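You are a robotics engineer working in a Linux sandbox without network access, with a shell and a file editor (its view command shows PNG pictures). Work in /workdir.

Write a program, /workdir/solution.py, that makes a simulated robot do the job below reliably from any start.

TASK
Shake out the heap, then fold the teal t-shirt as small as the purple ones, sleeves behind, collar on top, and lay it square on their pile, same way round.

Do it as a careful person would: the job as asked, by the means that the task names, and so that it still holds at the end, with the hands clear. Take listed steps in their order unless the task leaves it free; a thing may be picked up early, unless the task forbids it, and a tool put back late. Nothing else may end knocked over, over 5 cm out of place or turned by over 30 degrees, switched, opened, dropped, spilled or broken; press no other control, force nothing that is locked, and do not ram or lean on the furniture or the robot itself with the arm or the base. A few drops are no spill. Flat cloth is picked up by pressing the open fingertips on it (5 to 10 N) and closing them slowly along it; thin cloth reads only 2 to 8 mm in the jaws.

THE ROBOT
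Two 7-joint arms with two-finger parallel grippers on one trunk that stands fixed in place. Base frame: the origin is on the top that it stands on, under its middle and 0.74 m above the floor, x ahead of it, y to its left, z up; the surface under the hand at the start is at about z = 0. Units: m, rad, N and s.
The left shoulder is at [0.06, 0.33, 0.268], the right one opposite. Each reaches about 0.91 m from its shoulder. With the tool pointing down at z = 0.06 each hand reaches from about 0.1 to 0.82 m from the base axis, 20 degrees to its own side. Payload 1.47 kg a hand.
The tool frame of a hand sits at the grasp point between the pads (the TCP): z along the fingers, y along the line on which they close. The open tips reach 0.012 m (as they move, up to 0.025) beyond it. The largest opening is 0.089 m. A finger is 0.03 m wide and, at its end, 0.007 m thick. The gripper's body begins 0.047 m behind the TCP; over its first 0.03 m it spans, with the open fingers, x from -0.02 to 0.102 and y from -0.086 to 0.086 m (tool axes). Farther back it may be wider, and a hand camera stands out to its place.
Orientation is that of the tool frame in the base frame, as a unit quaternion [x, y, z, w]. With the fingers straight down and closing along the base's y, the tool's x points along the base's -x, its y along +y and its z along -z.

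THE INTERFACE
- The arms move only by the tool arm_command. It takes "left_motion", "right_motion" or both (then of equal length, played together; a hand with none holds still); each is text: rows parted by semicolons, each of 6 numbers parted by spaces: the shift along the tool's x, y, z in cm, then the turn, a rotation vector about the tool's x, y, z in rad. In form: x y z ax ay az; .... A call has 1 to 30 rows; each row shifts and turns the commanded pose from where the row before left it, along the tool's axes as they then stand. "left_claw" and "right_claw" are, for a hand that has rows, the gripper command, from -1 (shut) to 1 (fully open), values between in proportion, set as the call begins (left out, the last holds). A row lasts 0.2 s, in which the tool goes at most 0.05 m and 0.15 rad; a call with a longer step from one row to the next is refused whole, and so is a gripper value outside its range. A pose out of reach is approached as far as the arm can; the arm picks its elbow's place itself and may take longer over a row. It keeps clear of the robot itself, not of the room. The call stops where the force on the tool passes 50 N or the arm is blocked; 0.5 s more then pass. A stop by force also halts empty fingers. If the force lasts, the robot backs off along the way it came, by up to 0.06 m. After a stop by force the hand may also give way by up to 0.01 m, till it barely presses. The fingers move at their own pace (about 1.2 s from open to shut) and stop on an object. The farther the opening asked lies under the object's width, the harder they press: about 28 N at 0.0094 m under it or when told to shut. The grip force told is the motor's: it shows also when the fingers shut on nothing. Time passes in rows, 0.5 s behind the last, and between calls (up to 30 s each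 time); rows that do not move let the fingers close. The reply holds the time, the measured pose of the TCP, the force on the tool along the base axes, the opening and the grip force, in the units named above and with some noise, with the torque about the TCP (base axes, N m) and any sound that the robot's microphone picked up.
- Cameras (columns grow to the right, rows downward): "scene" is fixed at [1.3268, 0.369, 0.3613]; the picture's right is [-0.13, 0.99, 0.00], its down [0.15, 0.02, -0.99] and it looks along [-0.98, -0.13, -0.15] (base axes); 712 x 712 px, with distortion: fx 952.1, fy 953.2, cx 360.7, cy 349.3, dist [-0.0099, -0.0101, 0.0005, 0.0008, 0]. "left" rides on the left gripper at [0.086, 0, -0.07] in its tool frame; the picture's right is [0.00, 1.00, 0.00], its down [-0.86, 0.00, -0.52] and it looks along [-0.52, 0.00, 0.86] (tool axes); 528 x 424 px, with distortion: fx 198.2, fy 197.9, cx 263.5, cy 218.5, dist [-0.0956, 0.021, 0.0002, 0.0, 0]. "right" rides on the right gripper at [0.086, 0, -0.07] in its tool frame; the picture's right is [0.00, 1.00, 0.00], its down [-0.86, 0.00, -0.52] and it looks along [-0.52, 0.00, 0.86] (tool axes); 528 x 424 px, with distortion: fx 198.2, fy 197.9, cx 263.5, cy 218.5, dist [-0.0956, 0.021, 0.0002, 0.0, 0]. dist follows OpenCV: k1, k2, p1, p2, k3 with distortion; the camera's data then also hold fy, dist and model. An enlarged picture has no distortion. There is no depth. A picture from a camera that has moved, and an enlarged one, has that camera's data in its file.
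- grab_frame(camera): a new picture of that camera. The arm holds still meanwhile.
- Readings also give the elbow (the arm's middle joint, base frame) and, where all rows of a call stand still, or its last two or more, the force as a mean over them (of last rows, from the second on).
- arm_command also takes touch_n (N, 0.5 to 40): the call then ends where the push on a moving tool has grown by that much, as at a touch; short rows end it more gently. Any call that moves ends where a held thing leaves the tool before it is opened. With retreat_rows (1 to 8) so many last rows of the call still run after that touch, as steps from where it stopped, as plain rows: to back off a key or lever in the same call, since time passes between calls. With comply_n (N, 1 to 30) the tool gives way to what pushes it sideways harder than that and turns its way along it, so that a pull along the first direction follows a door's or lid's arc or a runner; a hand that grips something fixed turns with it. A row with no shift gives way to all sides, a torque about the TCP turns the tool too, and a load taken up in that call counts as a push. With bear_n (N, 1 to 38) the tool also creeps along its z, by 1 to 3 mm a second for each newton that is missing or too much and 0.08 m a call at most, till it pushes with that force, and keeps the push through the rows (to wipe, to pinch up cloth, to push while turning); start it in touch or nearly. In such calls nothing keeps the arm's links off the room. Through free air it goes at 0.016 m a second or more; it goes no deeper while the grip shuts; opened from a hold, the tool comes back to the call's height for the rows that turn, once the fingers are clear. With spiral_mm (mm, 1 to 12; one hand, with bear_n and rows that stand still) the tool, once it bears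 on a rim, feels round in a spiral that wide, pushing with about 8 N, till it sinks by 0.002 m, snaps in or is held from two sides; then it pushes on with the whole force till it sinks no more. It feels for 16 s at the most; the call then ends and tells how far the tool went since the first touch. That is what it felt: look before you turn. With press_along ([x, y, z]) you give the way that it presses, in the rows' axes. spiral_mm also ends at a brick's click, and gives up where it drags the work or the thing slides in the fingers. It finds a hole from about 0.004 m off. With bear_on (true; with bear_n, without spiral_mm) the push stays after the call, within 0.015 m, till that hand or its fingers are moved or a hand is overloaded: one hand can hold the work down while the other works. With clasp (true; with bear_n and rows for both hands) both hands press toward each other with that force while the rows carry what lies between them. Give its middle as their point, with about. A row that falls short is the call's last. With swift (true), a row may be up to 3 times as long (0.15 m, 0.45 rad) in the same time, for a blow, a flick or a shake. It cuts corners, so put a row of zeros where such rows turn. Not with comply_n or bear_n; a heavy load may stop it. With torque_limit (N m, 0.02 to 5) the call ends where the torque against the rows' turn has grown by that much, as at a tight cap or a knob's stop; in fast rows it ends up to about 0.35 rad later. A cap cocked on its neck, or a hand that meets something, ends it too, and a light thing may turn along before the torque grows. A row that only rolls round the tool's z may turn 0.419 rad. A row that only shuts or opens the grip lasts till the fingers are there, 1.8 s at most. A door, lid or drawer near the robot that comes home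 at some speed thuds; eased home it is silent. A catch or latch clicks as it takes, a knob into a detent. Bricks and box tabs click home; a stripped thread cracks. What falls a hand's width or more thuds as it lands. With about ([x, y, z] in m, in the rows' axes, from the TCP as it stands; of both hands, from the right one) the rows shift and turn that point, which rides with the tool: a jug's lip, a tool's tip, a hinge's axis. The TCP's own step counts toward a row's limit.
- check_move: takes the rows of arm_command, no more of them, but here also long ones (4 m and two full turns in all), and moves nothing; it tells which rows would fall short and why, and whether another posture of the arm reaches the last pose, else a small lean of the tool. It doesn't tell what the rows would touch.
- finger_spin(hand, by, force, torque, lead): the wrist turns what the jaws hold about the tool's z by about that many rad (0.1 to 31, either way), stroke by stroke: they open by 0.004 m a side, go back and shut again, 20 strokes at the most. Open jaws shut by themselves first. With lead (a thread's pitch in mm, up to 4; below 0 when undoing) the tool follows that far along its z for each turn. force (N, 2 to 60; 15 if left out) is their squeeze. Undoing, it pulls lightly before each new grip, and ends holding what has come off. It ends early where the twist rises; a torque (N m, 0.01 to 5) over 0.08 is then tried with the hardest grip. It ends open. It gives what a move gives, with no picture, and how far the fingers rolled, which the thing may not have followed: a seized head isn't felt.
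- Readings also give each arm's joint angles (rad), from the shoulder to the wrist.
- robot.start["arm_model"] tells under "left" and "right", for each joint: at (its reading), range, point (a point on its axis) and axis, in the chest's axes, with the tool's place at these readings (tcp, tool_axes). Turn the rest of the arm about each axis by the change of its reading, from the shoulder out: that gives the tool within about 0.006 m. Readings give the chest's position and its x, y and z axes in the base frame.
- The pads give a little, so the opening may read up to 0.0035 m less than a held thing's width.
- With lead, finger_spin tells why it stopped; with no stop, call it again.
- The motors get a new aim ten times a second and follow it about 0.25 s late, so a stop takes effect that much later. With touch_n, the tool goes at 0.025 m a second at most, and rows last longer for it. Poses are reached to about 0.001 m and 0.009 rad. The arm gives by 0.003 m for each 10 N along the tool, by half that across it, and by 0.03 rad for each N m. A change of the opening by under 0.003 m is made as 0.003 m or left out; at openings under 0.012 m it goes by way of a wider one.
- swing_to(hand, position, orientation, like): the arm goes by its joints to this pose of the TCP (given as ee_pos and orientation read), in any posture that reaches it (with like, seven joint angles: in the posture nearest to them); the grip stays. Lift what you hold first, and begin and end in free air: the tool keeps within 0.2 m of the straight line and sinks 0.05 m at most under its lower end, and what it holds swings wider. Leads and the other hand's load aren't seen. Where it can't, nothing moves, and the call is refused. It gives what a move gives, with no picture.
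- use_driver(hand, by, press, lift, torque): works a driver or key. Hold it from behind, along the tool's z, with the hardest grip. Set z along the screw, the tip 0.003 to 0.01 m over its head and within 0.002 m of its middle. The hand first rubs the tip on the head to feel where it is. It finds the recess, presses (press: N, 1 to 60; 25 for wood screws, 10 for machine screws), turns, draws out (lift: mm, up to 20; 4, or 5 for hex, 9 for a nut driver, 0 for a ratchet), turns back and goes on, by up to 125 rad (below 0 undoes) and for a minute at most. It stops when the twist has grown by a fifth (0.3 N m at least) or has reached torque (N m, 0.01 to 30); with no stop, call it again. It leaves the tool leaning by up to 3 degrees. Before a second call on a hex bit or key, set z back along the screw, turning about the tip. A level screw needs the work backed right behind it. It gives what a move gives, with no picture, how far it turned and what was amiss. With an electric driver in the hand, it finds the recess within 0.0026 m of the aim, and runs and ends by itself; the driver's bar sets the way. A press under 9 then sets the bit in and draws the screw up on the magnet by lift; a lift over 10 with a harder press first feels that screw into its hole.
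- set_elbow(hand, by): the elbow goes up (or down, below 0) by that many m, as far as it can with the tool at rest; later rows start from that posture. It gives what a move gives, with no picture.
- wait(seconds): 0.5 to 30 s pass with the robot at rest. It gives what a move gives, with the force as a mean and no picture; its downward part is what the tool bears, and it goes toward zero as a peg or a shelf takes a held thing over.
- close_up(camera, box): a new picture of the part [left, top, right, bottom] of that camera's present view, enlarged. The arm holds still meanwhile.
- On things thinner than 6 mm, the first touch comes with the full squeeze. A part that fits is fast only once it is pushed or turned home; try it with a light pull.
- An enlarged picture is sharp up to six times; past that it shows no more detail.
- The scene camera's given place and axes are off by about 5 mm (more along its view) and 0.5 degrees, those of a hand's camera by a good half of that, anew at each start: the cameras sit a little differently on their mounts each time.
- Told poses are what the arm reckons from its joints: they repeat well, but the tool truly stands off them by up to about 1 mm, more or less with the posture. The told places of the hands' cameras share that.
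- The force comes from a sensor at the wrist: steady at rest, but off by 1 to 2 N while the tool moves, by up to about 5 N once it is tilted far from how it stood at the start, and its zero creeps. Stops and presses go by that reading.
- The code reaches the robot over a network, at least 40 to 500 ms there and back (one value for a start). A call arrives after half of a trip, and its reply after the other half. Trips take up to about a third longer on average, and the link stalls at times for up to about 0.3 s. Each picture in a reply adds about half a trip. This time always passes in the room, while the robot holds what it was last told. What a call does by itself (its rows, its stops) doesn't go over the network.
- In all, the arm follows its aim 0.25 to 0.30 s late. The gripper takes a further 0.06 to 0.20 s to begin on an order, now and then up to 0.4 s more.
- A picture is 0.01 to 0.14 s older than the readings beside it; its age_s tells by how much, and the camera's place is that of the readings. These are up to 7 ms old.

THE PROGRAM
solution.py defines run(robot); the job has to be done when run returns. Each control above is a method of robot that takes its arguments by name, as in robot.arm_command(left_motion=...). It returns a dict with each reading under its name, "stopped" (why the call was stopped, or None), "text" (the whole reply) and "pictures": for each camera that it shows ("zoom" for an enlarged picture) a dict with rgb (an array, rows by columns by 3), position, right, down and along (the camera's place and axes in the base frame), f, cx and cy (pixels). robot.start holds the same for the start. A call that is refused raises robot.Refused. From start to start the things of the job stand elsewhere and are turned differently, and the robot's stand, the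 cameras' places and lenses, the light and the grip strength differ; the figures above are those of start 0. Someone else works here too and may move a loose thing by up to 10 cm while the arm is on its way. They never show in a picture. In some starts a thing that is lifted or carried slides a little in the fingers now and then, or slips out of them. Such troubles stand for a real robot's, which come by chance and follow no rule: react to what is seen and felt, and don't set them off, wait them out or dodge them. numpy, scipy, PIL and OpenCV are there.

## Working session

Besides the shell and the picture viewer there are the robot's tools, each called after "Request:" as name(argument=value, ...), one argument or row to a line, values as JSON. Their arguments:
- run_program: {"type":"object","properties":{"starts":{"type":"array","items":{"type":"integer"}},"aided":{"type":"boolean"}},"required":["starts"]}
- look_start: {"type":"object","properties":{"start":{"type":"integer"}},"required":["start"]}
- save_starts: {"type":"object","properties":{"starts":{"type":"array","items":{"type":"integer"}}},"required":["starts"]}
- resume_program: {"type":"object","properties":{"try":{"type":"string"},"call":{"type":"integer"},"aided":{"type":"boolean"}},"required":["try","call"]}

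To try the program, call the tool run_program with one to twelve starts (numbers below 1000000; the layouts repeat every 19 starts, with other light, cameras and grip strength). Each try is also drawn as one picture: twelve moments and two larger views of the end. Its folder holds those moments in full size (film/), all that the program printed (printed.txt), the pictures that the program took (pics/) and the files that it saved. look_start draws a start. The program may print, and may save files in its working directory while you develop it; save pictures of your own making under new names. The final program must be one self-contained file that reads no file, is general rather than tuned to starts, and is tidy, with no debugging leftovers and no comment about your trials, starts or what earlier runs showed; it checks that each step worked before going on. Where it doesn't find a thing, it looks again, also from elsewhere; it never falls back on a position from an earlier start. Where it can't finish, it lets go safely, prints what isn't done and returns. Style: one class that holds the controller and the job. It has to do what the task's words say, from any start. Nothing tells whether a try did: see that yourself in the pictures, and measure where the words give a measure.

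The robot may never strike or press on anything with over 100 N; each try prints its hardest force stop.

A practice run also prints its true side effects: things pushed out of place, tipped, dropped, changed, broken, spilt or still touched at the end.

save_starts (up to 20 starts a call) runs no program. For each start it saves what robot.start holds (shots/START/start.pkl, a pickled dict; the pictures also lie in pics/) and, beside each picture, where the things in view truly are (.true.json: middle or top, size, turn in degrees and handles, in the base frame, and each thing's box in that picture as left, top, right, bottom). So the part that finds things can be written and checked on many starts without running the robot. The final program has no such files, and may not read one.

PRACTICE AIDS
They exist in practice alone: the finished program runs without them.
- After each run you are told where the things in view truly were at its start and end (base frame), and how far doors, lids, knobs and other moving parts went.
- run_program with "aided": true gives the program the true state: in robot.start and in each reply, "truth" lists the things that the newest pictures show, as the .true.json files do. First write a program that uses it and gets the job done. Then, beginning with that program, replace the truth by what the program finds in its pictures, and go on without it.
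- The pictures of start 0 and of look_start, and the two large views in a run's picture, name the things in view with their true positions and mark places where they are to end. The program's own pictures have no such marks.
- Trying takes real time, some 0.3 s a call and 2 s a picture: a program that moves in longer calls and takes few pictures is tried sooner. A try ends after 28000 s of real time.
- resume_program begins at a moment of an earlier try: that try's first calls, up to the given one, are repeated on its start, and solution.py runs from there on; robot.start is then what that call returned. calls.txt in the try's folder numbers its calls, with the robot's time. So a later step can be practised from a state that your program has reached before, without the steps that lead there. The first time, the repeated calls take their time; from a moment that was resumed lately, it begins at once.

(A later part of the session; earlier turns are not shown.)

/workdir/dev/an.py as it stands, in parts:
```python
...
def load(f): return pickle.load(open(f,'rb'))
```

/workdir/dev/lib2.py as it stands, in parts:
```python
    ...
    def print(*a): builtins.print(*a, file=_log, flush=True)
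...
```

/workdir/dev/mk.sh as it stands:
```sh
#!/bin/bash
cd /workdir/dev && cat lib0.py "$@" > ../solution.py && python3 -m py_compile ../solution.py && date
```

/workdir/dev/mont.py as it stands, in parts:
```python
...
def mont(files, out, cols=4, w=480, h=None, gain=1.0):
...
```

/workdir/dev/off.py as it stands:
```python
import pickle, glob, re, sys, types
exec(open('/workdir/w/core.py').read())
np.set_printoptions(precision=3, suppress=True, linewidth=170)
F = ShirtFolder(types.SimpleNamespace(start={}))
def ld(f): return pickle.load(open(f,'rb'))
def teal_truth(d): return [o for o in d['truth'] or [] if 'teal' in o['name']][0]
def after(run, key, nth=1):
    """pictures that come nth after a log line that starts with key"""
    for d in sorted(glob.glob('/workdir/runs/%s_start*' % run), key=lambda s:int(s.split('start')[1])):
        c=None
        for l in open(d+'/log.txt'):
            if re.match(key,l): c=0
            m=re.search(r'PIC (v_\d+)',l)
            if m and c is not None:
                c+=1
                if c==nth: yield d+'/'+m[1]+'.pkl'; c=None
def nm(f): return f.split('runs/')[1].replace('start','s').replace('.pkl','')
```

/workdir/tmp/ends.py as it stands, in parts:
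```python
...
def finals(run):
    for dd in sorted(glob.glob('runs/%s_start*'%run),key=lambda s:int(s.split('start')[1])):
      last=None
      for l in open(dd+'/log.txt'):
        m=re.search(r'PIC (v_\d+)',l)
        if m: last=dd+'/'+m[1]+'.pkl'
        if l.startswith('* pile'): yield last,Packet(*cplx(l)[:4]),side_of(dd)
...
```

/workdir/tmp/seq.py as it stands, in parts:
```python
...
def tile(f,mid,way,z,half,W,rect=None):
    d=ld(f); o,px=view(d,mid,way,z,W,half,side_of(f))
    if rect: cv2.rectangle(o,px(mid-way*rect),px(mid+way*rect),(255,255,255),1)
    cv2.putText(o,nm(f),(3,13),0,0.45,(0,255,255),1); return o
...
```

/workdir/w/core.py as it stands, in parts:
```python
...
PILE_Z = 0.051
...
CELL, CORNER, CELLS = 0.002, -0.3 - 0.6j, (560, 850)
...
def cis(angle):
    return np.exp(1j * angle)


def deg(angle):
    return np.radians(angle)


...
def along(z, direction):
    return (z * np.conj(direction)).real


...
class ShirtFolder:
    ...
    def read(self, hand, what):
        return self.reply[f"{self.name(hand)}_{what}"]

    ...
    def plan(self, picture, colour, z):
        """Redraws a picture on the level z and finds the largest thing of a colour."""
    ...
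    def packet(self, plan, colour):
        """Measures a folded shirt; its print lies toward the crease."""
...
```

```bash
cd /workdir; cut -c1-120 runs/032_start28/log.txt | sed -n '5,24p;$p'; grep flaws runs/032_start28/log.txt; python3 - <<'E'
exec(open('/workdir/tmp/seq.py').read().rsplit("if __name__",1)[0])
ims=[]
for f in ('runs/030_start28/v_11.pkl','runs/032_start28/v_03.pkl'):
    pk=F.packet(F.plan(ld(f)['pic'],F.is_teal,0.012),F.is_teal); print(np.round(pk.size,3))
    ims.append(tile(f,pk.middle,cis(deg(-52)),0.012,0.18,450,0.1145+0.0945j))
ims.append(tile('runs/032_start28/v_04.pkl',0.351+0.041j,cis(deg(14)),0.06,0.18,450,0.1145+0.0945j))
ims.append(cv2.resize(ld('runs/030_start74/v_18.pkl')['pic']['rgb'][:,:,::-1],(450,450)))
mont(ims,'/workdir/tmp/a.jpg',4,450,450)
E
sed -n '/^> fold_in_half/,/^> lay_on/p' runs/030_start74/log.txt | cut -c1-150 | tail -14;  sed -n '/^> lay_on/,$p' runs/030_start55/log.txt | cut -c1-140 | sed -n '10,26p'
```

```text
  #3 t=215.8/5 swi l p=[0.46  0.363 0.133] F=[ 0.5  0.2 -0.1] w=0.0888 e=[0.13 0.33 0.56] q=[-0.1  0.   0.   2.3 -0.   1
  #4 t=218.5/7 swi r p=[0.315 0.266 0.133] F=[ 0.   0.5 -0.7] w=0.0247 e=[ 0.14 -0.15  0.5 ] q=[ 1.2  0.5  0.   1.7 -0. 
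  #5 t=220.3/11 arm l p=[0.442 0.364 0.033] F=[-0.1  0.1 -0.1] w=0.0439 e=[0.17 0.34 0.54] q=[-0.1  0.2  0.   2.4 -0.   
  #5 t=220.3/11 arm r p=[0.323 0.287 0.033] F=[-0.5  0.7 -0.4] w=0.0439 e=[ 0.16 -0.11  0.44] q=[ 1.2  0.8  0.   1.6 -0.
  #6 t=221.7/18 arm r p=[0.323 0.288 0.029] F=[-1.4 -1.5  6.5] w=0.0444 e=[ 0.16 -0.11  0.44] q=[ 1.2  0.8  0.   1.6 -0.
  #7 t=223.6/30 arm r p=[0.311 0.307 0.03 ] F=[ 0.4 -0.2  6.2] w=0.0024 e=[ 0.15 -0.1   0.43] q=[ 1.2  0.8  0.   1.5 -0.
  #8 t=225.0/39 arm l p=[0.444 0.363 0.028] F=[-1.5 -2.7  7. ] w=0.0449 e=[0.18 0.34 0.54] q=[-0.1  0.2  0.   2.4 -0.   
  #9 t=226.8/53 arm l p=[0.431 0.381 0.029] F=[ 0.5 -1.5  7.1] w=0.0031 e=[0.17 0.34 0.54] q=[-0.1  0.2  0.   2.4 -0.1  
  #10 t=229.2/68 arm l p=[0.583 0.184 0.106] F=[ 0.  -0.2 -0.1] w=0.0029 e=[0.23 0.31 0.51] q=[0.1 0.4 0.2 1.8 0.  1.  0
  #10 t=229.2/68 arm r p=[0.461 0.108 0.107] F=[-0.5  0.7 -1. ] w=0.0024 e=[ 0.17 -0.2   0.51] q=[ 0.9  0.4 -0.1  1.9 -0
  #11 t=233.7/97 arm l p=[0.335 0.506 0.043] F=[0.2 0.6 0.3] w=0.0029 e=[0.17 0.38 0.54] q=[-0.3  0.3 -0.2  2.3  0.   1.
  #11 t=233.7/97 arm r p=[0.232 0.409 0.046] F=[0.  1.3 0.8] w=0.0024 e=[ 0.15 -0.07  0.39] q=[1.2 1.  0.2 1.3 0.1 0.5 0
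  #12 t=235.1/108 arm l p=[0.335 0.506 0.043] F=[ 0.1  0.3 -0.1] w=0.0247 e=[0.17 0.38 0.54] q=[-0.3  0.3 -0.2  2.3  0. 
  #12 t=235.1/108 arm r p=[0.233 0.409 0.045] F=[-0.5  1.4  0.1] w=0.0252 e=[ 0.15 -0.07  0.39] q=[1.2 1.  0.2 1.3 0.1 0
  #13 t=236.9/117 arm l p=[0.315 0.531 0.047] F=[ 0.2  0.1 -0.2] w=0.0247 e=[0.17 0.39 0.54] q=[-0.4  0.2 -0.2  2.3 -0. 
  #13 t=236.9/117 arm r p=[0.215 0.432 0.05 ] F=[-0.5  1.7 -0.1] w=0.0252 e=[ 0.14 -0.07  0.38] q=[1.2 1.  0.2 1.3 0.1 0
  #14 t=239.7/127 arm l p=[0.338 0.542 0.131] F=[ 0.1  0.2 -0.2] w=0.0247 e=[0.14 0.37 0.55] q=[-0.3  0.1 -0.3  2.2 -0. 
  #14 t=239.7/127 arm r p=[0.198 0.316 0.136] F=[-0.3  1.6 -0.3] w=0.0252 e=[ 0.13 -0.16  0.5 ] q=[1.1 0.5 0.3 1.9 0.2 0
  #15 t=242.2/129 swi r p=[ 0.4   -0.1    0.351] F=[-0.3  0.4 -0.3] w=0.0252 e=[ 0.06 -0.35  0.56] q=[ 0.8 -0.2 -0.2  1.
> lay_on_pile [(0.616,-0.788)] 
* pile [(0.346,0.041) (0.972,0.235) (0.228,0.188) (0.053,-0.004)] 1 0.553
= flaws [[-0.003  0.     0.004 -0.006] [-0.003 -0.002] [0.018 0.022 0.012 0.012] (-0.006,0.016)]
(0.202+0.184j)
(0.213+0.187j)
  #194 t=371.1/1833 arm r p=[ 0.375 -0.173  0.029] F=[-0.3  0.1  3.5] w=0.0441 e=[ 0.13 -0.28  0.55] q=[ 0.9  0.1 -0.4  2.6  0.2  0.6  0.3]
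  #195 t=372.9/1855 arm r p=[ 0.377 -0.195  0.03 ] F=[-0.9  0.6  8.5] w=0.0057 e=[ 0.13 -0.29  0.56] q=[ 0.8  0.1 -0.4  2.6  0.2  0.6  0.2]
  #196 t=375.6/1907 arm l p=[0.226 0.061 0.108] F=[ 0.  -0.3  0.1] w=0.0049 e=[0.03 0.38 0.56] q=[ 1.1 -0.4  0.   2.8 -0.3  0.6  1.4]
  #196 t=375.6/1907 arm r p=[0.37  0.035 0.106] F=[0.  0.1 0.5] w=0.0042 e=[ 0.14 -0.23  0.54] q=[ 1.   0.3 -0.2  2.1  0.2  0.9  0.7]
  #197 t=380.0/1992 arm l p=[ 0.24  -0.333  0.044] F=[0.2 0.2 0.9] w=0.0049 e=[0.16 0.09 0.42] q=[1.1 0.9 0.2 1.3 0.1 0.8 1.2]
  #197 t=380.0/1992 arm r p=[ 0.379 -0.299  0.045] F=[ 0.6 -0.1  1.8] w=0.0042 e=[ 0.18 -0.27  0.53] q=[ 0.6  0.3 -0.6  2.3  0.2  1.1 -0.1]
  #198 t=381.3/2017 arm l p=[ 0.24  -0.332  0.044] F=[-0.3 -0.4  0.3] w=0.0247 e=[0.16 0.09 0.42] q=[1.1 0.9 0.2 1.3 0.1 0.8 1.2]
  #198 t=381.3/2017 arm r p=[ 0.379 -0.299  0.045] F=[1.2 0.6 1.6] w=0.0251 e=[ 0.18 -0.27  0.53] q=[ 0.6  0.3 -0.6  2.3  0.2  1.1 -0.1]
  #199 t=382.4/2028 arm l p=[ 0.24  -0.362  0.048] F=[-0.3  0.1  0. ] w=0.0247 e=[0.16 0.09 0.41] q=[1.1 0.9 0.2 1.3 0.1 0.7 1.2]
  #199 t=382.4/2028 arm r p=[ 0.381 -0.329  0.049] F=[1.4 0.5 1.3] w=0.0251 e=[ 0.18 -0.28  0.53] q=[ 0.6  0.3 -0.6  2.3  0.2  1.2 -0.2]
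  #200 t=383.7/2039 arm l p=[ 0.246 -0.347  0.133] F=[-0.2 -0.2  0.3] w=0.0247 e=[0.15 0.12 0.45] q=[1.1 0.7 0.2 1.4 0.1 0.8 1.2]
  #200 t=383.7/2039 arm r p=[ 0.407 -0.329  0.135] F=[1.2 0.3 1.7] w=0.0251 e=[ 0.16 -0.3   0.55] q=[ 0.6  0.2 -0.6  2.1  0.1  1.4 -0.1]
  #201 t=386.0/2043 swi l p=[0.4  0.1  0.35] F=[-0.1 -0.3  0. ] w=0.0247 e=[0.04 0.33 0.56] q=[ 0.4 -0.2  0.2  1.9  0.   1.4 -0. ]
> lay_on_pile [(-0.028,-1.000)] 
  #214 PIC v_17 right 
= packet [(0.299,0.247) (-0.000,-1.000) (0.222,0.186) (0.046,-0.026)]
> pinch [{1:[(0.368,0.157,0.033 y0 l8@180) (0.000,1.000)] 0:[(0.228,0.153,0.033 y0 l15@-0) (0.000,1.000)]} 0.060 0.500] 
  #215 t=397.2/2080 swi r p=[ 0.202 -0.153  0.132] F=[ 0.3 -0.5  0. ] w=0.0886 e=[ 0.12 -0.55  0.46] q=[ 1.7 -1.  -0.6  3.  -0.8  1.2  1.7]
  #216 t=399.8/2082 swi l p=[ 0.382 -0.156  0.133] F=[0.2 0.  0.1] w=0.0889 e=[0.18 0.17 0.49] q=[0.9 0.5 0.  1.6 0.1 1.1 0.9]
  #217 t=401.3/2092 arm l p=[ 0.368 -0.158  0.034] F=[ 0.3 -0.4  1.8] w=0.0601 e=[0.19 0.15 0.47] q=[0.9 0.7 0.  1.7 0.1 0.9 0.9]
  #217 t=401.3/2092 arm r p=[ 0.228 -0.153  0.033] F=[ 0.2 -0.1  0.7] w=0.0598 e=[ 0.12 -0.45  0.53] q=[ 1.7 -0.5 -1.   3.  -1.2  0.7  1.8]
  #218 t=402.5/2106 arm l p=[ 0.368 -0.158  0.031] F=[0.2 0.  4.5] w=0.0605 e=[0.19 0.15 0.47] q=[0.9 0.7 0.  1.7 0.1 0.9 0.9]
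  #219 t=404.6/2139 arm l p=[ 0.37  -0.188  0.033] F=[0.  2.2 7.9] w=0.0086 e=[0.19 0.14 0.45] q=[1.  0.7 0.  1.5 0.1 0.9 0.9]
  #220 t=405.8/2156 arm r p=[ 0.228 -0.152  0.029] F=[-0.5 -0.1  3.6] w=0.0598 e=[ 0.12 -0.44  0.54] q=[ 1.7 -0.5 -1.1  3.  -1.2  0.6  1.8]
  #221 t=408.3/2196 arm r p=[ 0.23  -0.181  0.033] F=[-0.5 -1.  13.4] w=0.0101 e=[ 0.1  -0.48  0.52] q=[ 1.5 -0.6 -1.   3.1 -1.3  0.7  1.7]
  #222 t=413.6/2263 arm l p=[0.191 0.153 0.335] F=[ 0.4 -0.3 -0.2] w=0.0079 e=[-0.11  0.39  0.51] q=[ 0.4 -0.8  0.2  2.4  0.3  1.7  2.2]
  #222 t=413.6/2263 arm r p=[0.191 0.009 0.336] F=[ 0.3 -0.4 -1. ] w=0.0086 e=[ 0.26 -0.47  0.44] q=[ 2.4 -1.1 -0.9  2.2 -0.5  1.4  0.1]
  #223 t=416.0/2296 arm l p=[0.312 0.159 0.245] F=[0.3 0.1 0. ] w=0.0079 e=[-0.01  0.35  0.56] q=[ 0.3 -0.4  0.1  2.4  0.3  1.4  1.9]
  #223 t=416.0/2296 arm r p=[0.315 0.018 0.246] F=[ 0.4 -0.4 -0.1] w=0.0086 e=[ 0.29 -0.44  0.42] q=[ 2.5 -1.1 -1.3  2.1 -0.7  1.4 -0.1]
  #224 t=418.2/2325 arm l p=[0.123 0.148 0.094] F=[ 1.5 -0.1  0.6] w=0.0079 e=[-0.05  0.38  0.54] q=[ 0.5 -0.6  0.3  3.   0.6  1.1  2. ]
  #224 t=418.2/2325 arm r p=[0.122 0.008 0.093] F=[0.6 0.  0.1] w=0.0083 e=[ 0.31 -0.46  0.37] q=[ 2.5 -1.2 -1.6  2.7 -0.9  0.8  0.1]
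```

View /workdir/tmp/a.jpg

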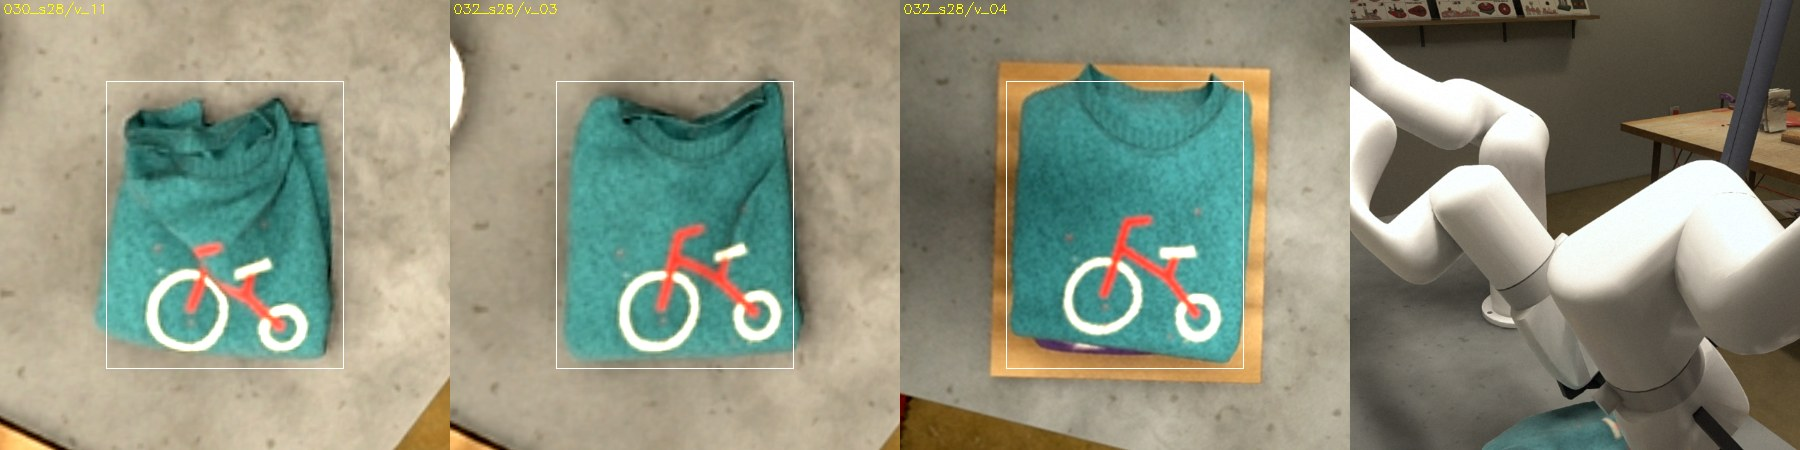

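```bash
cd /workdir; cat > tmp/cal.py <<'E'
exec(open('/workdir/tmp/ends.py').read().rsplit("if __name__",1)[0])
def meas(plan,pile,col):
    local=(plan.points-pile.middle)/pile.way; ends=[along(local,w) for w in (1,-1,1j,-1j)]
    out=np.array([e.max()-np.sort(e)[-400] for e in ends]); pk=F.packet(plan,col)
    size=np.array([np.ptp(local.real),np.ptp(local.imag)])
    corners=[(along(local,1*np.sign(w.real)).max()+along(local,1j*np.sign(w.imag)).max()-np.sort(along(local,w))[-10])/2**.5 for w in (1+1j,1-1j,-1+1j,-1-1j)]
    return 'size %s out %s fill %.3f corners %s turn %.0f print %s'%(size,out,len(local)*CELL**2/size.prod(),np.array(corners),np.degrees(np.angle(pk.way/pile.way)),np.round(pk.picture,3))
for run in sys.argv[1:]:
    for last,pile,side in finals(run):
        F.side=side; k=int(last[-6:-4]); 
        print(nm(last),meas(F.plan(ld(last)['pic'],F.is_teal,PILE_Z+0.016),pile,F.is_teal))
        for j in range(k-1,0,-1):
            d=ld(last[:-6]+'%02d.pkl'%j)
            if d['cam']==('right' if side>0 else 'left'): print('        purple',meas(F.plan(d['pic'],F.is_purple,PILE_Z-0.008),pile,F.is_purple)); break
E
python3 tmp/cal.py 030 032; python3 - <<'E'
import json
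d=json.load(open('/workdir/shots/9/pics/'+sorted(f for f in __import__('os').listdir('/workdir/shots/9/pics') if 'scene' in f and 'true' in f)[0]))
print(json.dumps(d)[:1800])
E
```

```text
030_s19/v_16 size [0.211 0.192] out [0.011 0.017 0.014 0.01 ] fill 0.913 corners [0.007 0.014 0.017 0.021] turn 1 print (0.048+0.005j)
        purple size [0.209 0.173] out [0.019 0.017 0.011 0.011] fill 0.874 corners [0.015 0.018 0.018 0.018] turn -0 print (0.053-0.006j)
030_s20/v_21 size [0.212 0.194] out [0.014 0.017 0.016 0.016] fill 0.864 corners [0.018 0.019 0.028 0.022] turn 2 print (0.044-0.013j)
        purple size [0.21  0.175] out [0.02  0.017 0.011 0.011] fill 0.850 corners [0.016 0.018 0.018 0.018] turn -0 print (0.053-0.005j)
030_s21/v_17 size [0.221 0.185] out [0.014 0.018 0.012 0.013] fill 0.889 corners [0.016 0.016 0.015 0.024] turn -2 print (0.047+0.002j)
        purple size [0.207 0.175] out [0.039 0.017 0.011 0.011] fill 0.725 corners [0.012 0.016 0.018 0.018] turn 0 print (0.054-0.006j)
030_s25/v_16 size [0.209 0.185] out [0.014 0.017 0.011 0.01 ] fill 0.911 corners [0.016 0.012 0.011 0.02 ] turn -2 print (0.051+0.001j)
        purple size [0.214 0.177] out [0.017 0.017 0.009 0.013] fill 0.882 corners [0.014 0.02  0.018 0.02 ] turn -0 print (0.055-0.004j)
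030_s27/v_15 size [0.211 0.19 ] out [0.015 0.015 0.012 0.012] fill 0.899 corners [0.017 0.017 0.009 0.026] turn -3 print (0.052-0j)
        purple size [0.213 0.177] out [0.016 0.016 0.01  0.012] fill 0.895 corners [0.015 0.019 0.018 0.019] turn -0 print (0.053-0.005j)
030_s28/v_12 size [0.219 0.189] out [0.016 0.023 0.011 0.019] fill 0.834 corners [0.014 0.019 0.021 0.039] turn 3 print (0.055+0.011j)
        purple size [0.212 0.176] out [0.018 0.017 0.011 0.011] fill 0.874 corners [0.015 0.019 0.019 0.019] turn -0 print (0.054-0.006j)
030_s29/v_17 size [0.227 0.195] out [0.017 0.018 0.01  0.01 ] fill 0.898 corners [0.012 0.021 0.013 0.024] turn -2 print (0.05-0.002j)
        purple size [0.215 0.179] out [0.018 0.017 0.01  0.013] fill 0.865 corners [0.014 0.02  0.019 0.021] turn 0 print (0.055-0.005j)
030_s30/v_15 size [0.232 0.205] out [0.015 0.028 0.014 0.016] fill 0.797 corners [0.022 0.015 0.032 0.057] turn 3 print (0.016-0.013j)
        purple size [0.213 0.177] out [0.016 0.017 0.011 0.011] fill 0.892 corners [0.015 0.018 0.018 0.018] turn -0 print (0.054-0.007j)
030_s55/v_19 size [0.211 0.21 ] out [0.016 0.014 0.021 0.012] fill 0.845 corners [0.029 0.028 0.034 0.021] turn 2 print (0.057-0.026j)
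        purple size [0.223 0.183] out [0.018 0.018 0.013 0.009] fill 0.883 corners [0.021 0.014 0.023 0.02 ] turn -0 print (0.058+0.001j)
030_s74/v_19 size [0.216 0.2  ] out [0.014 0.017 0.021 0.012] fill 0.860 corners [0.027 0.021 0.028 0.016] turn 0 print (0.051-0.017j)
        purple size [0.217 0.191] out [0.02  0.015 0.017 0.011] fill 0.827 corners [0.024 0.018 0.025 0.017] turn 0 print (0.057-0j)
032_s28/v_04 size [0.226 0.187] out [0.018 0.022 0.012 0.012] fill 0.864 corners [0.016 0.021 0.021 0.028] turn -4 print (0.049+0.01j)
        purple size [0.212 0.176] out [0.018 0.017 0.01  0.012] fill 0.874 corners [0.015 0.02  0.018 0.019] turn -0 print (0.053-0.004j)
{"time_s": 0.0, "things": [{"name": "teal painting t-shirt", "centre": [0.321, 0.421, 0.032], "corners": [[0.434, 0.409, 0.002], [0.311, 0.514, 0.005], [0.22, 0.415, 0.007], [0.33, 0.305, 0.003]], "top_z": 0.113, "own_corners": [[0.336, 0.459, 0.001], [0.338, 0.407, 0.001], [0.33, 0.305, 0.003], [0.259, 0.46, 0.001]], "lies_open": 0.2, "neck": [0.324, 0.386, 0.05], "box": [389, 454, 609, 641]}, {"name": "folded purple t-shirt", "centre": [0.351, 0.041, 0.04], "size": [0.189, 0.229, 0.021], "yaw": 104.0, "tilt": 0, "foot_top_z": [0.03, 0.051], "box": [-5, 483, 203, 623]}, {"name": "folded purple t-shirt", "centre": [0.341, 0.028, 0.019], "size": [0.189, 0.229, 0.021], "yaw": 101.0, "tilt": 0, "foot_top_z": [0.007, 0.031], "box": [-5, 510, 202, 640]}, {"name": "t-shirt board", "centre": [0.347, 0.035, 0.005], "size": [0.25, 0.29, 0.009], "yaw": 102.0, "tilt": 0, "foot_top_z": [0.0, 0.009], "box": [-5, 486, 243, 689]}]}
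```

```bash
cd /workdir; ls w; wc -l w/*.py; cat w/mk.sh; cat w/a_head.py
```

```text
a_head.py
b_move.py
c_see.py
core.py
d_job.py
dry17.py
ed1.py
ed2.py
ed3.py
ed4.py
ed5.py
ed9.py
fake.py
ids.py
lg.sh
mk.sh
old018
old021
old022
old025
old029
sub.py
syn.py
tail.py
tfit.py
tout.py
x1.py
x2.py
x3.py
x4.py
x5.py
x6.py
x7.py
x8.py
   102 w/a_head.py
   162 w/b_move.py
   257 w/c_see.py
   878 w/core.py
   357 w/d_job.py
    29 w/dry17.py
   238 w/ed1.py
    10 w/ed2.py
     8 w/ed3.py
     7 w/ed4.py
     8 w/ed5.py
   134 w/ed9.py
    47 w/fake.py
     1 w/ids.py
     4 w/sub.py
    15 w/syn.py
    54 w/tail.py
    15 w/tfit.py
    16 w/tout.py
     3 w/x1.py
     7 w/x2.py
    11 w/x3.py
     8 w/x4.py
    15 w/x5.py
    44 w/x6.py
    14 w/x7.py
     8 w/x8.py
  2452 total
#!/bin/bash
# ./mk.sh [exp.py]  -> dev build ; ./mk.sh final -> clean build
cd /workdir/w
cat a_head.py b_move.py c_see.py d_job.py > core.py
if [ "$1" = final ]; then cp core.py ../solution.py; else
cat core.py tail.py $1 > ../solution.py
cat >> ../solution.py <<'EOT'
def run(robot):
    try:
        f = ShirtFolder(Spy(robot)); main(f)
    except Exception:
        if DRY: raise
        log(traceback.format_exc())
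EOT
fi
python3 -m py_compile ../solution.py && date
"""Shakes out a t-shirt, folds it and lays it on the pile of folded ones.

Points on the table are complex numbers x + iy. Points of the shirt are complex too:
the real part runs from the hem to the collar, the imaginary part across.
"""
from collections import namedtuple
from contextlib import suppress

import cv2
import numpy as np
from scipy.ndimage import binary_fill_holes, map_coordinates
from scipy.optimize import minimize
from scipy.spatial.transform import Rotation

# A hand: place, height, the side its camera stands on, and where the fingers lean to (rad).
Pose = namedtuple("Pose", "xy z yaw lean", defaults=(0j,))
# A picture redrawn from straight above, and the mask of one thing in it.
Plan = namedtuple("Plan", "rgb mask seen points")
# The shirt's pattern laid on the table; what lies beyond the crease is turned over.
Fit = namedtuple("Fit", "origin axis normal offset score", defaults=(1, 1, 0))
# A place on the shirt's edge, and the way from there into the cloth.
Grip = namedtuple("Grip", "xy inward")
# A folded shirt: its middle, the way from its collar to its crease, its length + i width, and where its print lies.
Packet = namedtuple("Packet", "middle way size picture")
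# Where the work is done: the main hand's view, the two ends of its trail, and for each way of spreading the shirt
# the place where the helping hand lets go and the direction from there to the main hand (degrees).
Site = namedtuple("Site", "view trail ends side turn fold")

MAIN, AID = 0, 1                    # the arm on the side of the free table, and the other one
BASE = (0.06 + 0.33j, 0.06 - 0.33j)
SHOULDER_Z, WRIST, ARM = 0.268, 0.247, 0.635
MAX_OPENING = 0.089
PINCH = 0.036                       # opening with which an edge is taken
EMPTY, FIRM = 0.0007, 0.0015        # shut fingers hold nothing below the one reading, enough above the other
TOUCH_Z = 0.033                     # the fingertips are just clear of flat cloth
FAR = 0.85                          # farthest pinch from an arm's base

PARK = (Pose(0.25 + 0.75j, 0.35, 1.1), Pose(0.4 - 0.1j, 0.35, 0.6))
SCOOP = 0.12                        # tilt that puts the outer finger lowest, so that it gets under an edge
APART = (0.21, -0.14)               # how hands that work side by side lean apart
VIEWS = ((AID, 0.35 + 0.03j), (MAIN, 0.12 + 0.75j), (AID, 0.38 - 0.35j))
AT_EDGE = Site(0.32 + 0.5j, (0.38 + 0.78j, 0.35 + 0.3j),
               (0.28 + 0.29j, 121), (0.17 + 0.255j, 112), (0.26 + 0.28j, 120), (0.32 + 0.315j, 140))
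AT_WALL = Site(0.36 + 0.36j, (0.56 + 0.58j, 0.31 + 0.16j),
               (0.23 + 0.115j, 90), (0.16 + 0.21j, 85), (0.22 + 0.16j, 92), (0.26 + 0.16j, 103))
PILE_Z = 0.051
BOARD = 0.155 + 0.135j              # half the board's length and width
WIDTH = 0.164
PATIENCE = 600                      # seconds after which no new attempt is begun

CELL, CORNER, CELLS = 0.002, -0.3 - 0.6j, (560, 850)

HALF = np.array([0, 0.158j, 0.25 + 0.158j, 0.222 + 0.195j, 0.31 + 0.246j, 0.365 + 0.16j, 0.43 + 0.053j,
                 0.414 + 0.03j, 0.41])
PATTERN = np.r_[HALF, HALF[-2:0:-1].conj()]
OUTLINE = np.concatenate([np.linspace(a, b, int(abs(b - a) / 0.015) + 1, endpoint=False)
                          for a, b in zip(PATTERN, np.roll(PATTERN, -1))])
MIDDLE = 0.215
HEM, ARMPIT, CUFF, TIP, SEAM, NECK = HALF[1:7]
SHOULDER, NEAR_NECK = SEAM + (NECK - SEAM) * np.array([0.58, 0.85])
FAR_TOP = OUTLINE[(OUTLINE.real > 0.2) & (OUTLINE.imag > -0.06)]
FAR_FOOT = OUTLINE[(OUTLINE.real < 0.1) & (OUTLINE.imag > 0.04)]


def cis(angle):
    return np.exp(1j * angle)


def deg(angle):
    return np.radians(angle)


def unit(z):
    return z / max(abs(z), 1e-9)


def along(z, direction):
    return (z * np.conj(direction)).real


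def on_side(point, side):
    return complex(point.real, side * point.imag)


def wrap(angle, period=2 * np.pi):
    return (angle + period / 2) % period - period / 2


class ShirtFolder:
    """The controller of both arms and the job that they do."""

    def __init__(self, robot):
        self.robot, self.reply = robot, robot.start
        self.side = 1               # -1 mirrors the world, so that the free table is always at +y
        self.creases = None
        self.holding = set()
        self.last = None            # what was last done to open the shirt
        self.dragged_to = None
        self.site = AT_EDGE
        self.edge = None            # how far ahead the hands can work on the table
        self.pile = None
```

```bash
cd /workdir; cat w/b_move.py
```

```text
    # ---------------------------------------------------------------- moving

    def name(self, hand):
        return ("left", "right")[::self.side][hand]

    def read(self, hand, what):
        return self.reply[f"{self.name(hand)}_{what}"]

    def call(self, control, **arguments):
        self.reply = getattr(self.robot, control)(**arguments)
        if self.reply["stopped"]:
            raise RuntimeError(self.reply["stopped"])

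    def tool(self, pose):
        """Position and rotation of the tool in the base frame."""
        tilt = Rotation.from_rotvec([self.side * pose.lean.imag, -pose.lean.real, 0])
        return (np.array([pose.xy.real, self.side * pose.xy.imag, pose.z]),
                tilt * Rotation.from_euler("xz", [np.pi, self.side * pose.yaw]))

    def pose(self, hand):
        """The measured pose; the last joint tells which way round the wrist is wound."""
        x, y, z = self.read(hand, "ee_pos")
        rotation = Rotation.from_quat(self.read(hand, "orientation"))
        fingers = rotation.apply([0, 0, 1])
        lean = unit(complex(fingers[0], self.side * fingers[1])) * np.arccos(np.clip(-fingers[2], -1, 1))
        pose = Pose(complex(x, self.side * y), z, 0.0, lean)
        yaw = self.side * (self.tool(pose)[1].inv() * rotation).as_rotvec()[2] * -1
        wound = self.heading(hand, pose.xy) + (1, -1)[hand] * self.read(hand, "joint angles")[6]
        return pose._replace(yaw=wound + wrap(yaw - wound))

    def gap(self):
        return abs(self.pose(MAIN).xy - self.pose(AID).xy)

    @staticmethod
    def heading(hand, xy):
        return np.angle(xy - BASE[hand])

    @staticmethod
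    def within_reach(hand, pose):
        """The pose, leaning out or in as much as the arm needs."""
        out, radius = unit(pose.xy - BASE[hand]), abs(pose.xy - BASE[hand])
        leans = pose.lean + out * np.arange(0, 1.4, 0.005) * (1 if radius > 0.4 else -0.4)
        wrists = abs(out * (radius - 0.02) - WRIST * leans * np.sinc(abs(leans) / np.pi))
        fine = (np.hypot(wrists, pose.z + WRIST * np.cos(abs(leans)) - SHOULDER_Z) < ARM) & (wrists > 0.2)
        return pose._replace(lean=leans[np.argmax(fine) if fine.any() else -1])

    def rows(self, hand, poses):
        place, rotation = np.array(self.read(hand, "ee_pos")), Rotation.from_quat(self.read(hand, "orientation"))
        rows = []
        for target, turned in map(self.tool, poses):
            rows.append(np.r_[100 * rotation.inv().apply(target - place), (rotation.inv() * turned).as_rotvec()])
            place, rotation = target, turned
        return ";".join(" ".join(f"{value:.4f}" for value in row) for row in rows)

    def play(self, paths, opening=None, **options):
        """Plays one pose a row, for one hand or both."""
        for first in range(0, len(next(iter(paths.values()))), 30):
            arguments = {f"{self.name(h)}_motion": self.rows(h, path[first:first + 30]) for h, path in paths.items()}
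            if opening is not None:
                arguments.update({f"{self.name(h)}_claw": 2 * opening / MAX_OPENING - 1 for h in paths})
            self.call("arm_command", **arguments, **options)
        if any(self.read(h, "width") < EMPTY for h in self.holding):
            raise RuntimeError("the cloth slipped out of the fingers")

    def move(self, *stations, pace=0.045, **options):
        """Moves through stations, each a pose for every hand that moves, by at most pace a row."""
        last = {h: self.pose(h) for h in stations[0]}
        paths = {h: [] for h in last}
        for station in stations:
            for count in range(1, 200):
                parts = {h: [last[h]] + [self.within_reach(h, Pose(*(a + (b - a) * k / count for a, b in zip(last[h], station[h]))))
                                         for k in range(1, count + 1)] for h in last}
                if all(max(np.hypot(abs(b.xy - a.xy), b.z - a.z), np.hypot(b.yaw - a.yaw, abs(b.lean - a.lean)) / 3) <= pace
                       for part in parts.values() for a, b in zip(part, part[1:])):
                    break
            for h in last:
                paths[h] += parts[h][1:]
                last[h] = parts[h][-1]
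        self.play(paths, swift=pace > 0.045, **options)
        for h, goal in last.items():
            if np.hypot(abs(self.pose(h).xy - goal.xy), self.pose(h).z - goal.z) > 0.025:
                raise RuntimeError(f"the {self.name(h)} hand did not get there")

    def swing(self, hand, pose, elbow=0.0):
        """Brings an empty hand to a pose with the arm in a plain posture, the elbow turned outward by elbow."""
        position, rotation = self.tool(self.within_reach(hand, pose))
        heading, sign = self.heading(hand, pose.xy), (1, -1)[hand]
        like = [elbow - sign * heading, -0.5, -elbow, 2.1, 0, 1.3, sign * (pose.yaw - heading)]
        arguments = dict(hand=self.name(hand), position=position.tolist(), orientation=rotation.as_quat().tolist(),
                         like=[float(q) for q in like])
        for other in (hand, 1 - hand):
            with suppress(self.robot.Refused):
                return self.call("swing_to", **arguments)
            if other not in self.holding:
                here = self.pose(other)
                self.move({other: here._replace(xy=here.xy + 0.08 * unit(PARK[other].xy - here.xy),
                                                z=here.z + (0.06 if here.z < 0.3 else -0.06))})
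        return self.call("swing_to", **arguments)

    def park(self, hand):
        if abs(self.pose(hand).xy - PARK[hand].xy) > 0.02:
            self.swing(hand, PARK[hand])

    def pinch_pose(self, hand, xy, inward, spin=0.0):
        """The pose for taking an edge: the jaws are level and close along inward, if the arm can reach so."""
        heading = self.heading(hand, xy)
        spin += wrap(np.angle(inward) + np.pi / 2 - heading - spin, np.pi)
        lean = self.within_reach(hand, Pose(xy, TOUCH_Z, 0)).lean
        if abs(lean) > 0.15:
            spin = np.clip(wrap(spin, np.pi), -0.5, 0.5)
        camera = cis(heading + spin)
        return Pose(xy + 0.012 * inward * abs(along(inward, camera)), TOUCH_Z, heading + spin,
                    camera * along(lean, camera) / max(np.cos(spin) ** 2, 0.25))

    def nip(self, hand, inward, opening):
        """Presses the inner finger on an edge and brings the outer one to it; tells whether they hold cloth."""
        down = Rotation.from_quat(self.read(hand, "orientation")).inv().apply([0, 0, -1]).tolist()
        for _ in range(8):
            before = self.pose(hand)
            self.play({hand: [before] * 3}, bear_n=7, press_along=down)
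            pose = self.pose(hand)
            if self.read(hand, "contact_force")[2] > 3 or before.z - pose.z < 0.003:
                break
        shift = 1j * cis(pose.yaw) * along(inward, 1j * cis(pose.yaw)) * opening / 2
        self.play({hand: [pose._replace(xy=pose.xy + k * shift) for k in (0.35, 0.7, 1, 1, 1)]}, 0,
                  bear_n=7, press_along=down)
        return self.read(hand, "width") > FIRM

    def pinch(self, spots, opening=PINCH, elbow=0.0):
        """Takes edges, given for each hand as a pose and the way into the cloth; a miss is tried again deeper."""
        for h, (pose, _) in sorted(spots.items()):
            self.swing(h, pose._replace(xy=pose.xy - 0.1 * pose.lean, z=pose.z + 0.1), elbow * (h == MAIN))
        self.move({h: pose for h, (pose, _) in spots.items()}, pace=0.03, opening=opening)
        for h, (pose, inward) in spots.items():
            for deeper in (0.011, 0.024, None):
                if self.nip(h, inward, opening):
                    self.holding.add(h)
                    break
                self.play({h: [self.pose(h)]}, opening)
                if deeper is None:
                    raise RuntimeError("the fingers did not catch the cloth")
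                again = pose._replace(xy=pose.xy + deeper * inward)
                self.move({h: self.pose(h)._replace(z=pose.z + 0.05)})
                self.move({h: again._replace(z=pose.z + 0.05)}, {h: again}, pace=0.02)

    def release(self, outward):
        """Lets go; each hand leaves outward, so that its inner finger lays the pinched edge flat."""
        poses = {h: self.pose(h) for h in outward}
        self.holding -= set(outward)
        self.play({h: [pose] for h, pose in poses.items()}, 0.025)
        with suppress(RuntimeError):            # a hand that is held up goes straight up from there
            self.move({h: p._replace(xy=p.xy + outward[h], z=p.z + 0.004) for h, p in poses.items()})
        poses = {h: self.pose(h) for h in outward}
        back = {h: unit(BASE[h] - p.xy) * np.clip(abs(BASE[h] - p.xy) - 0.62, 0, 0.09) for h, p in poses.items()}
        self.move(*({h: p._replace(xy=p.xy - k * 0.05 * p.lean + k * k * back[h], z=p.z + k * 0.085)
                     for h, p in poses.items()} for k in (0.4, 1)))

    def shake(self):
        poses = {h: self.pose(h) for h in self.holding}
        swings = ((0.05, -0.02), (-0.05, -0.02), (0.05, -0.02), (-0.05, -0.02), (0, 0))
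        self.play({h: [p._replace(xy=p.xy + dx, z=p.z + dz) for dx, dz in swings] for h, p in poses.items()}, swift=True)
```

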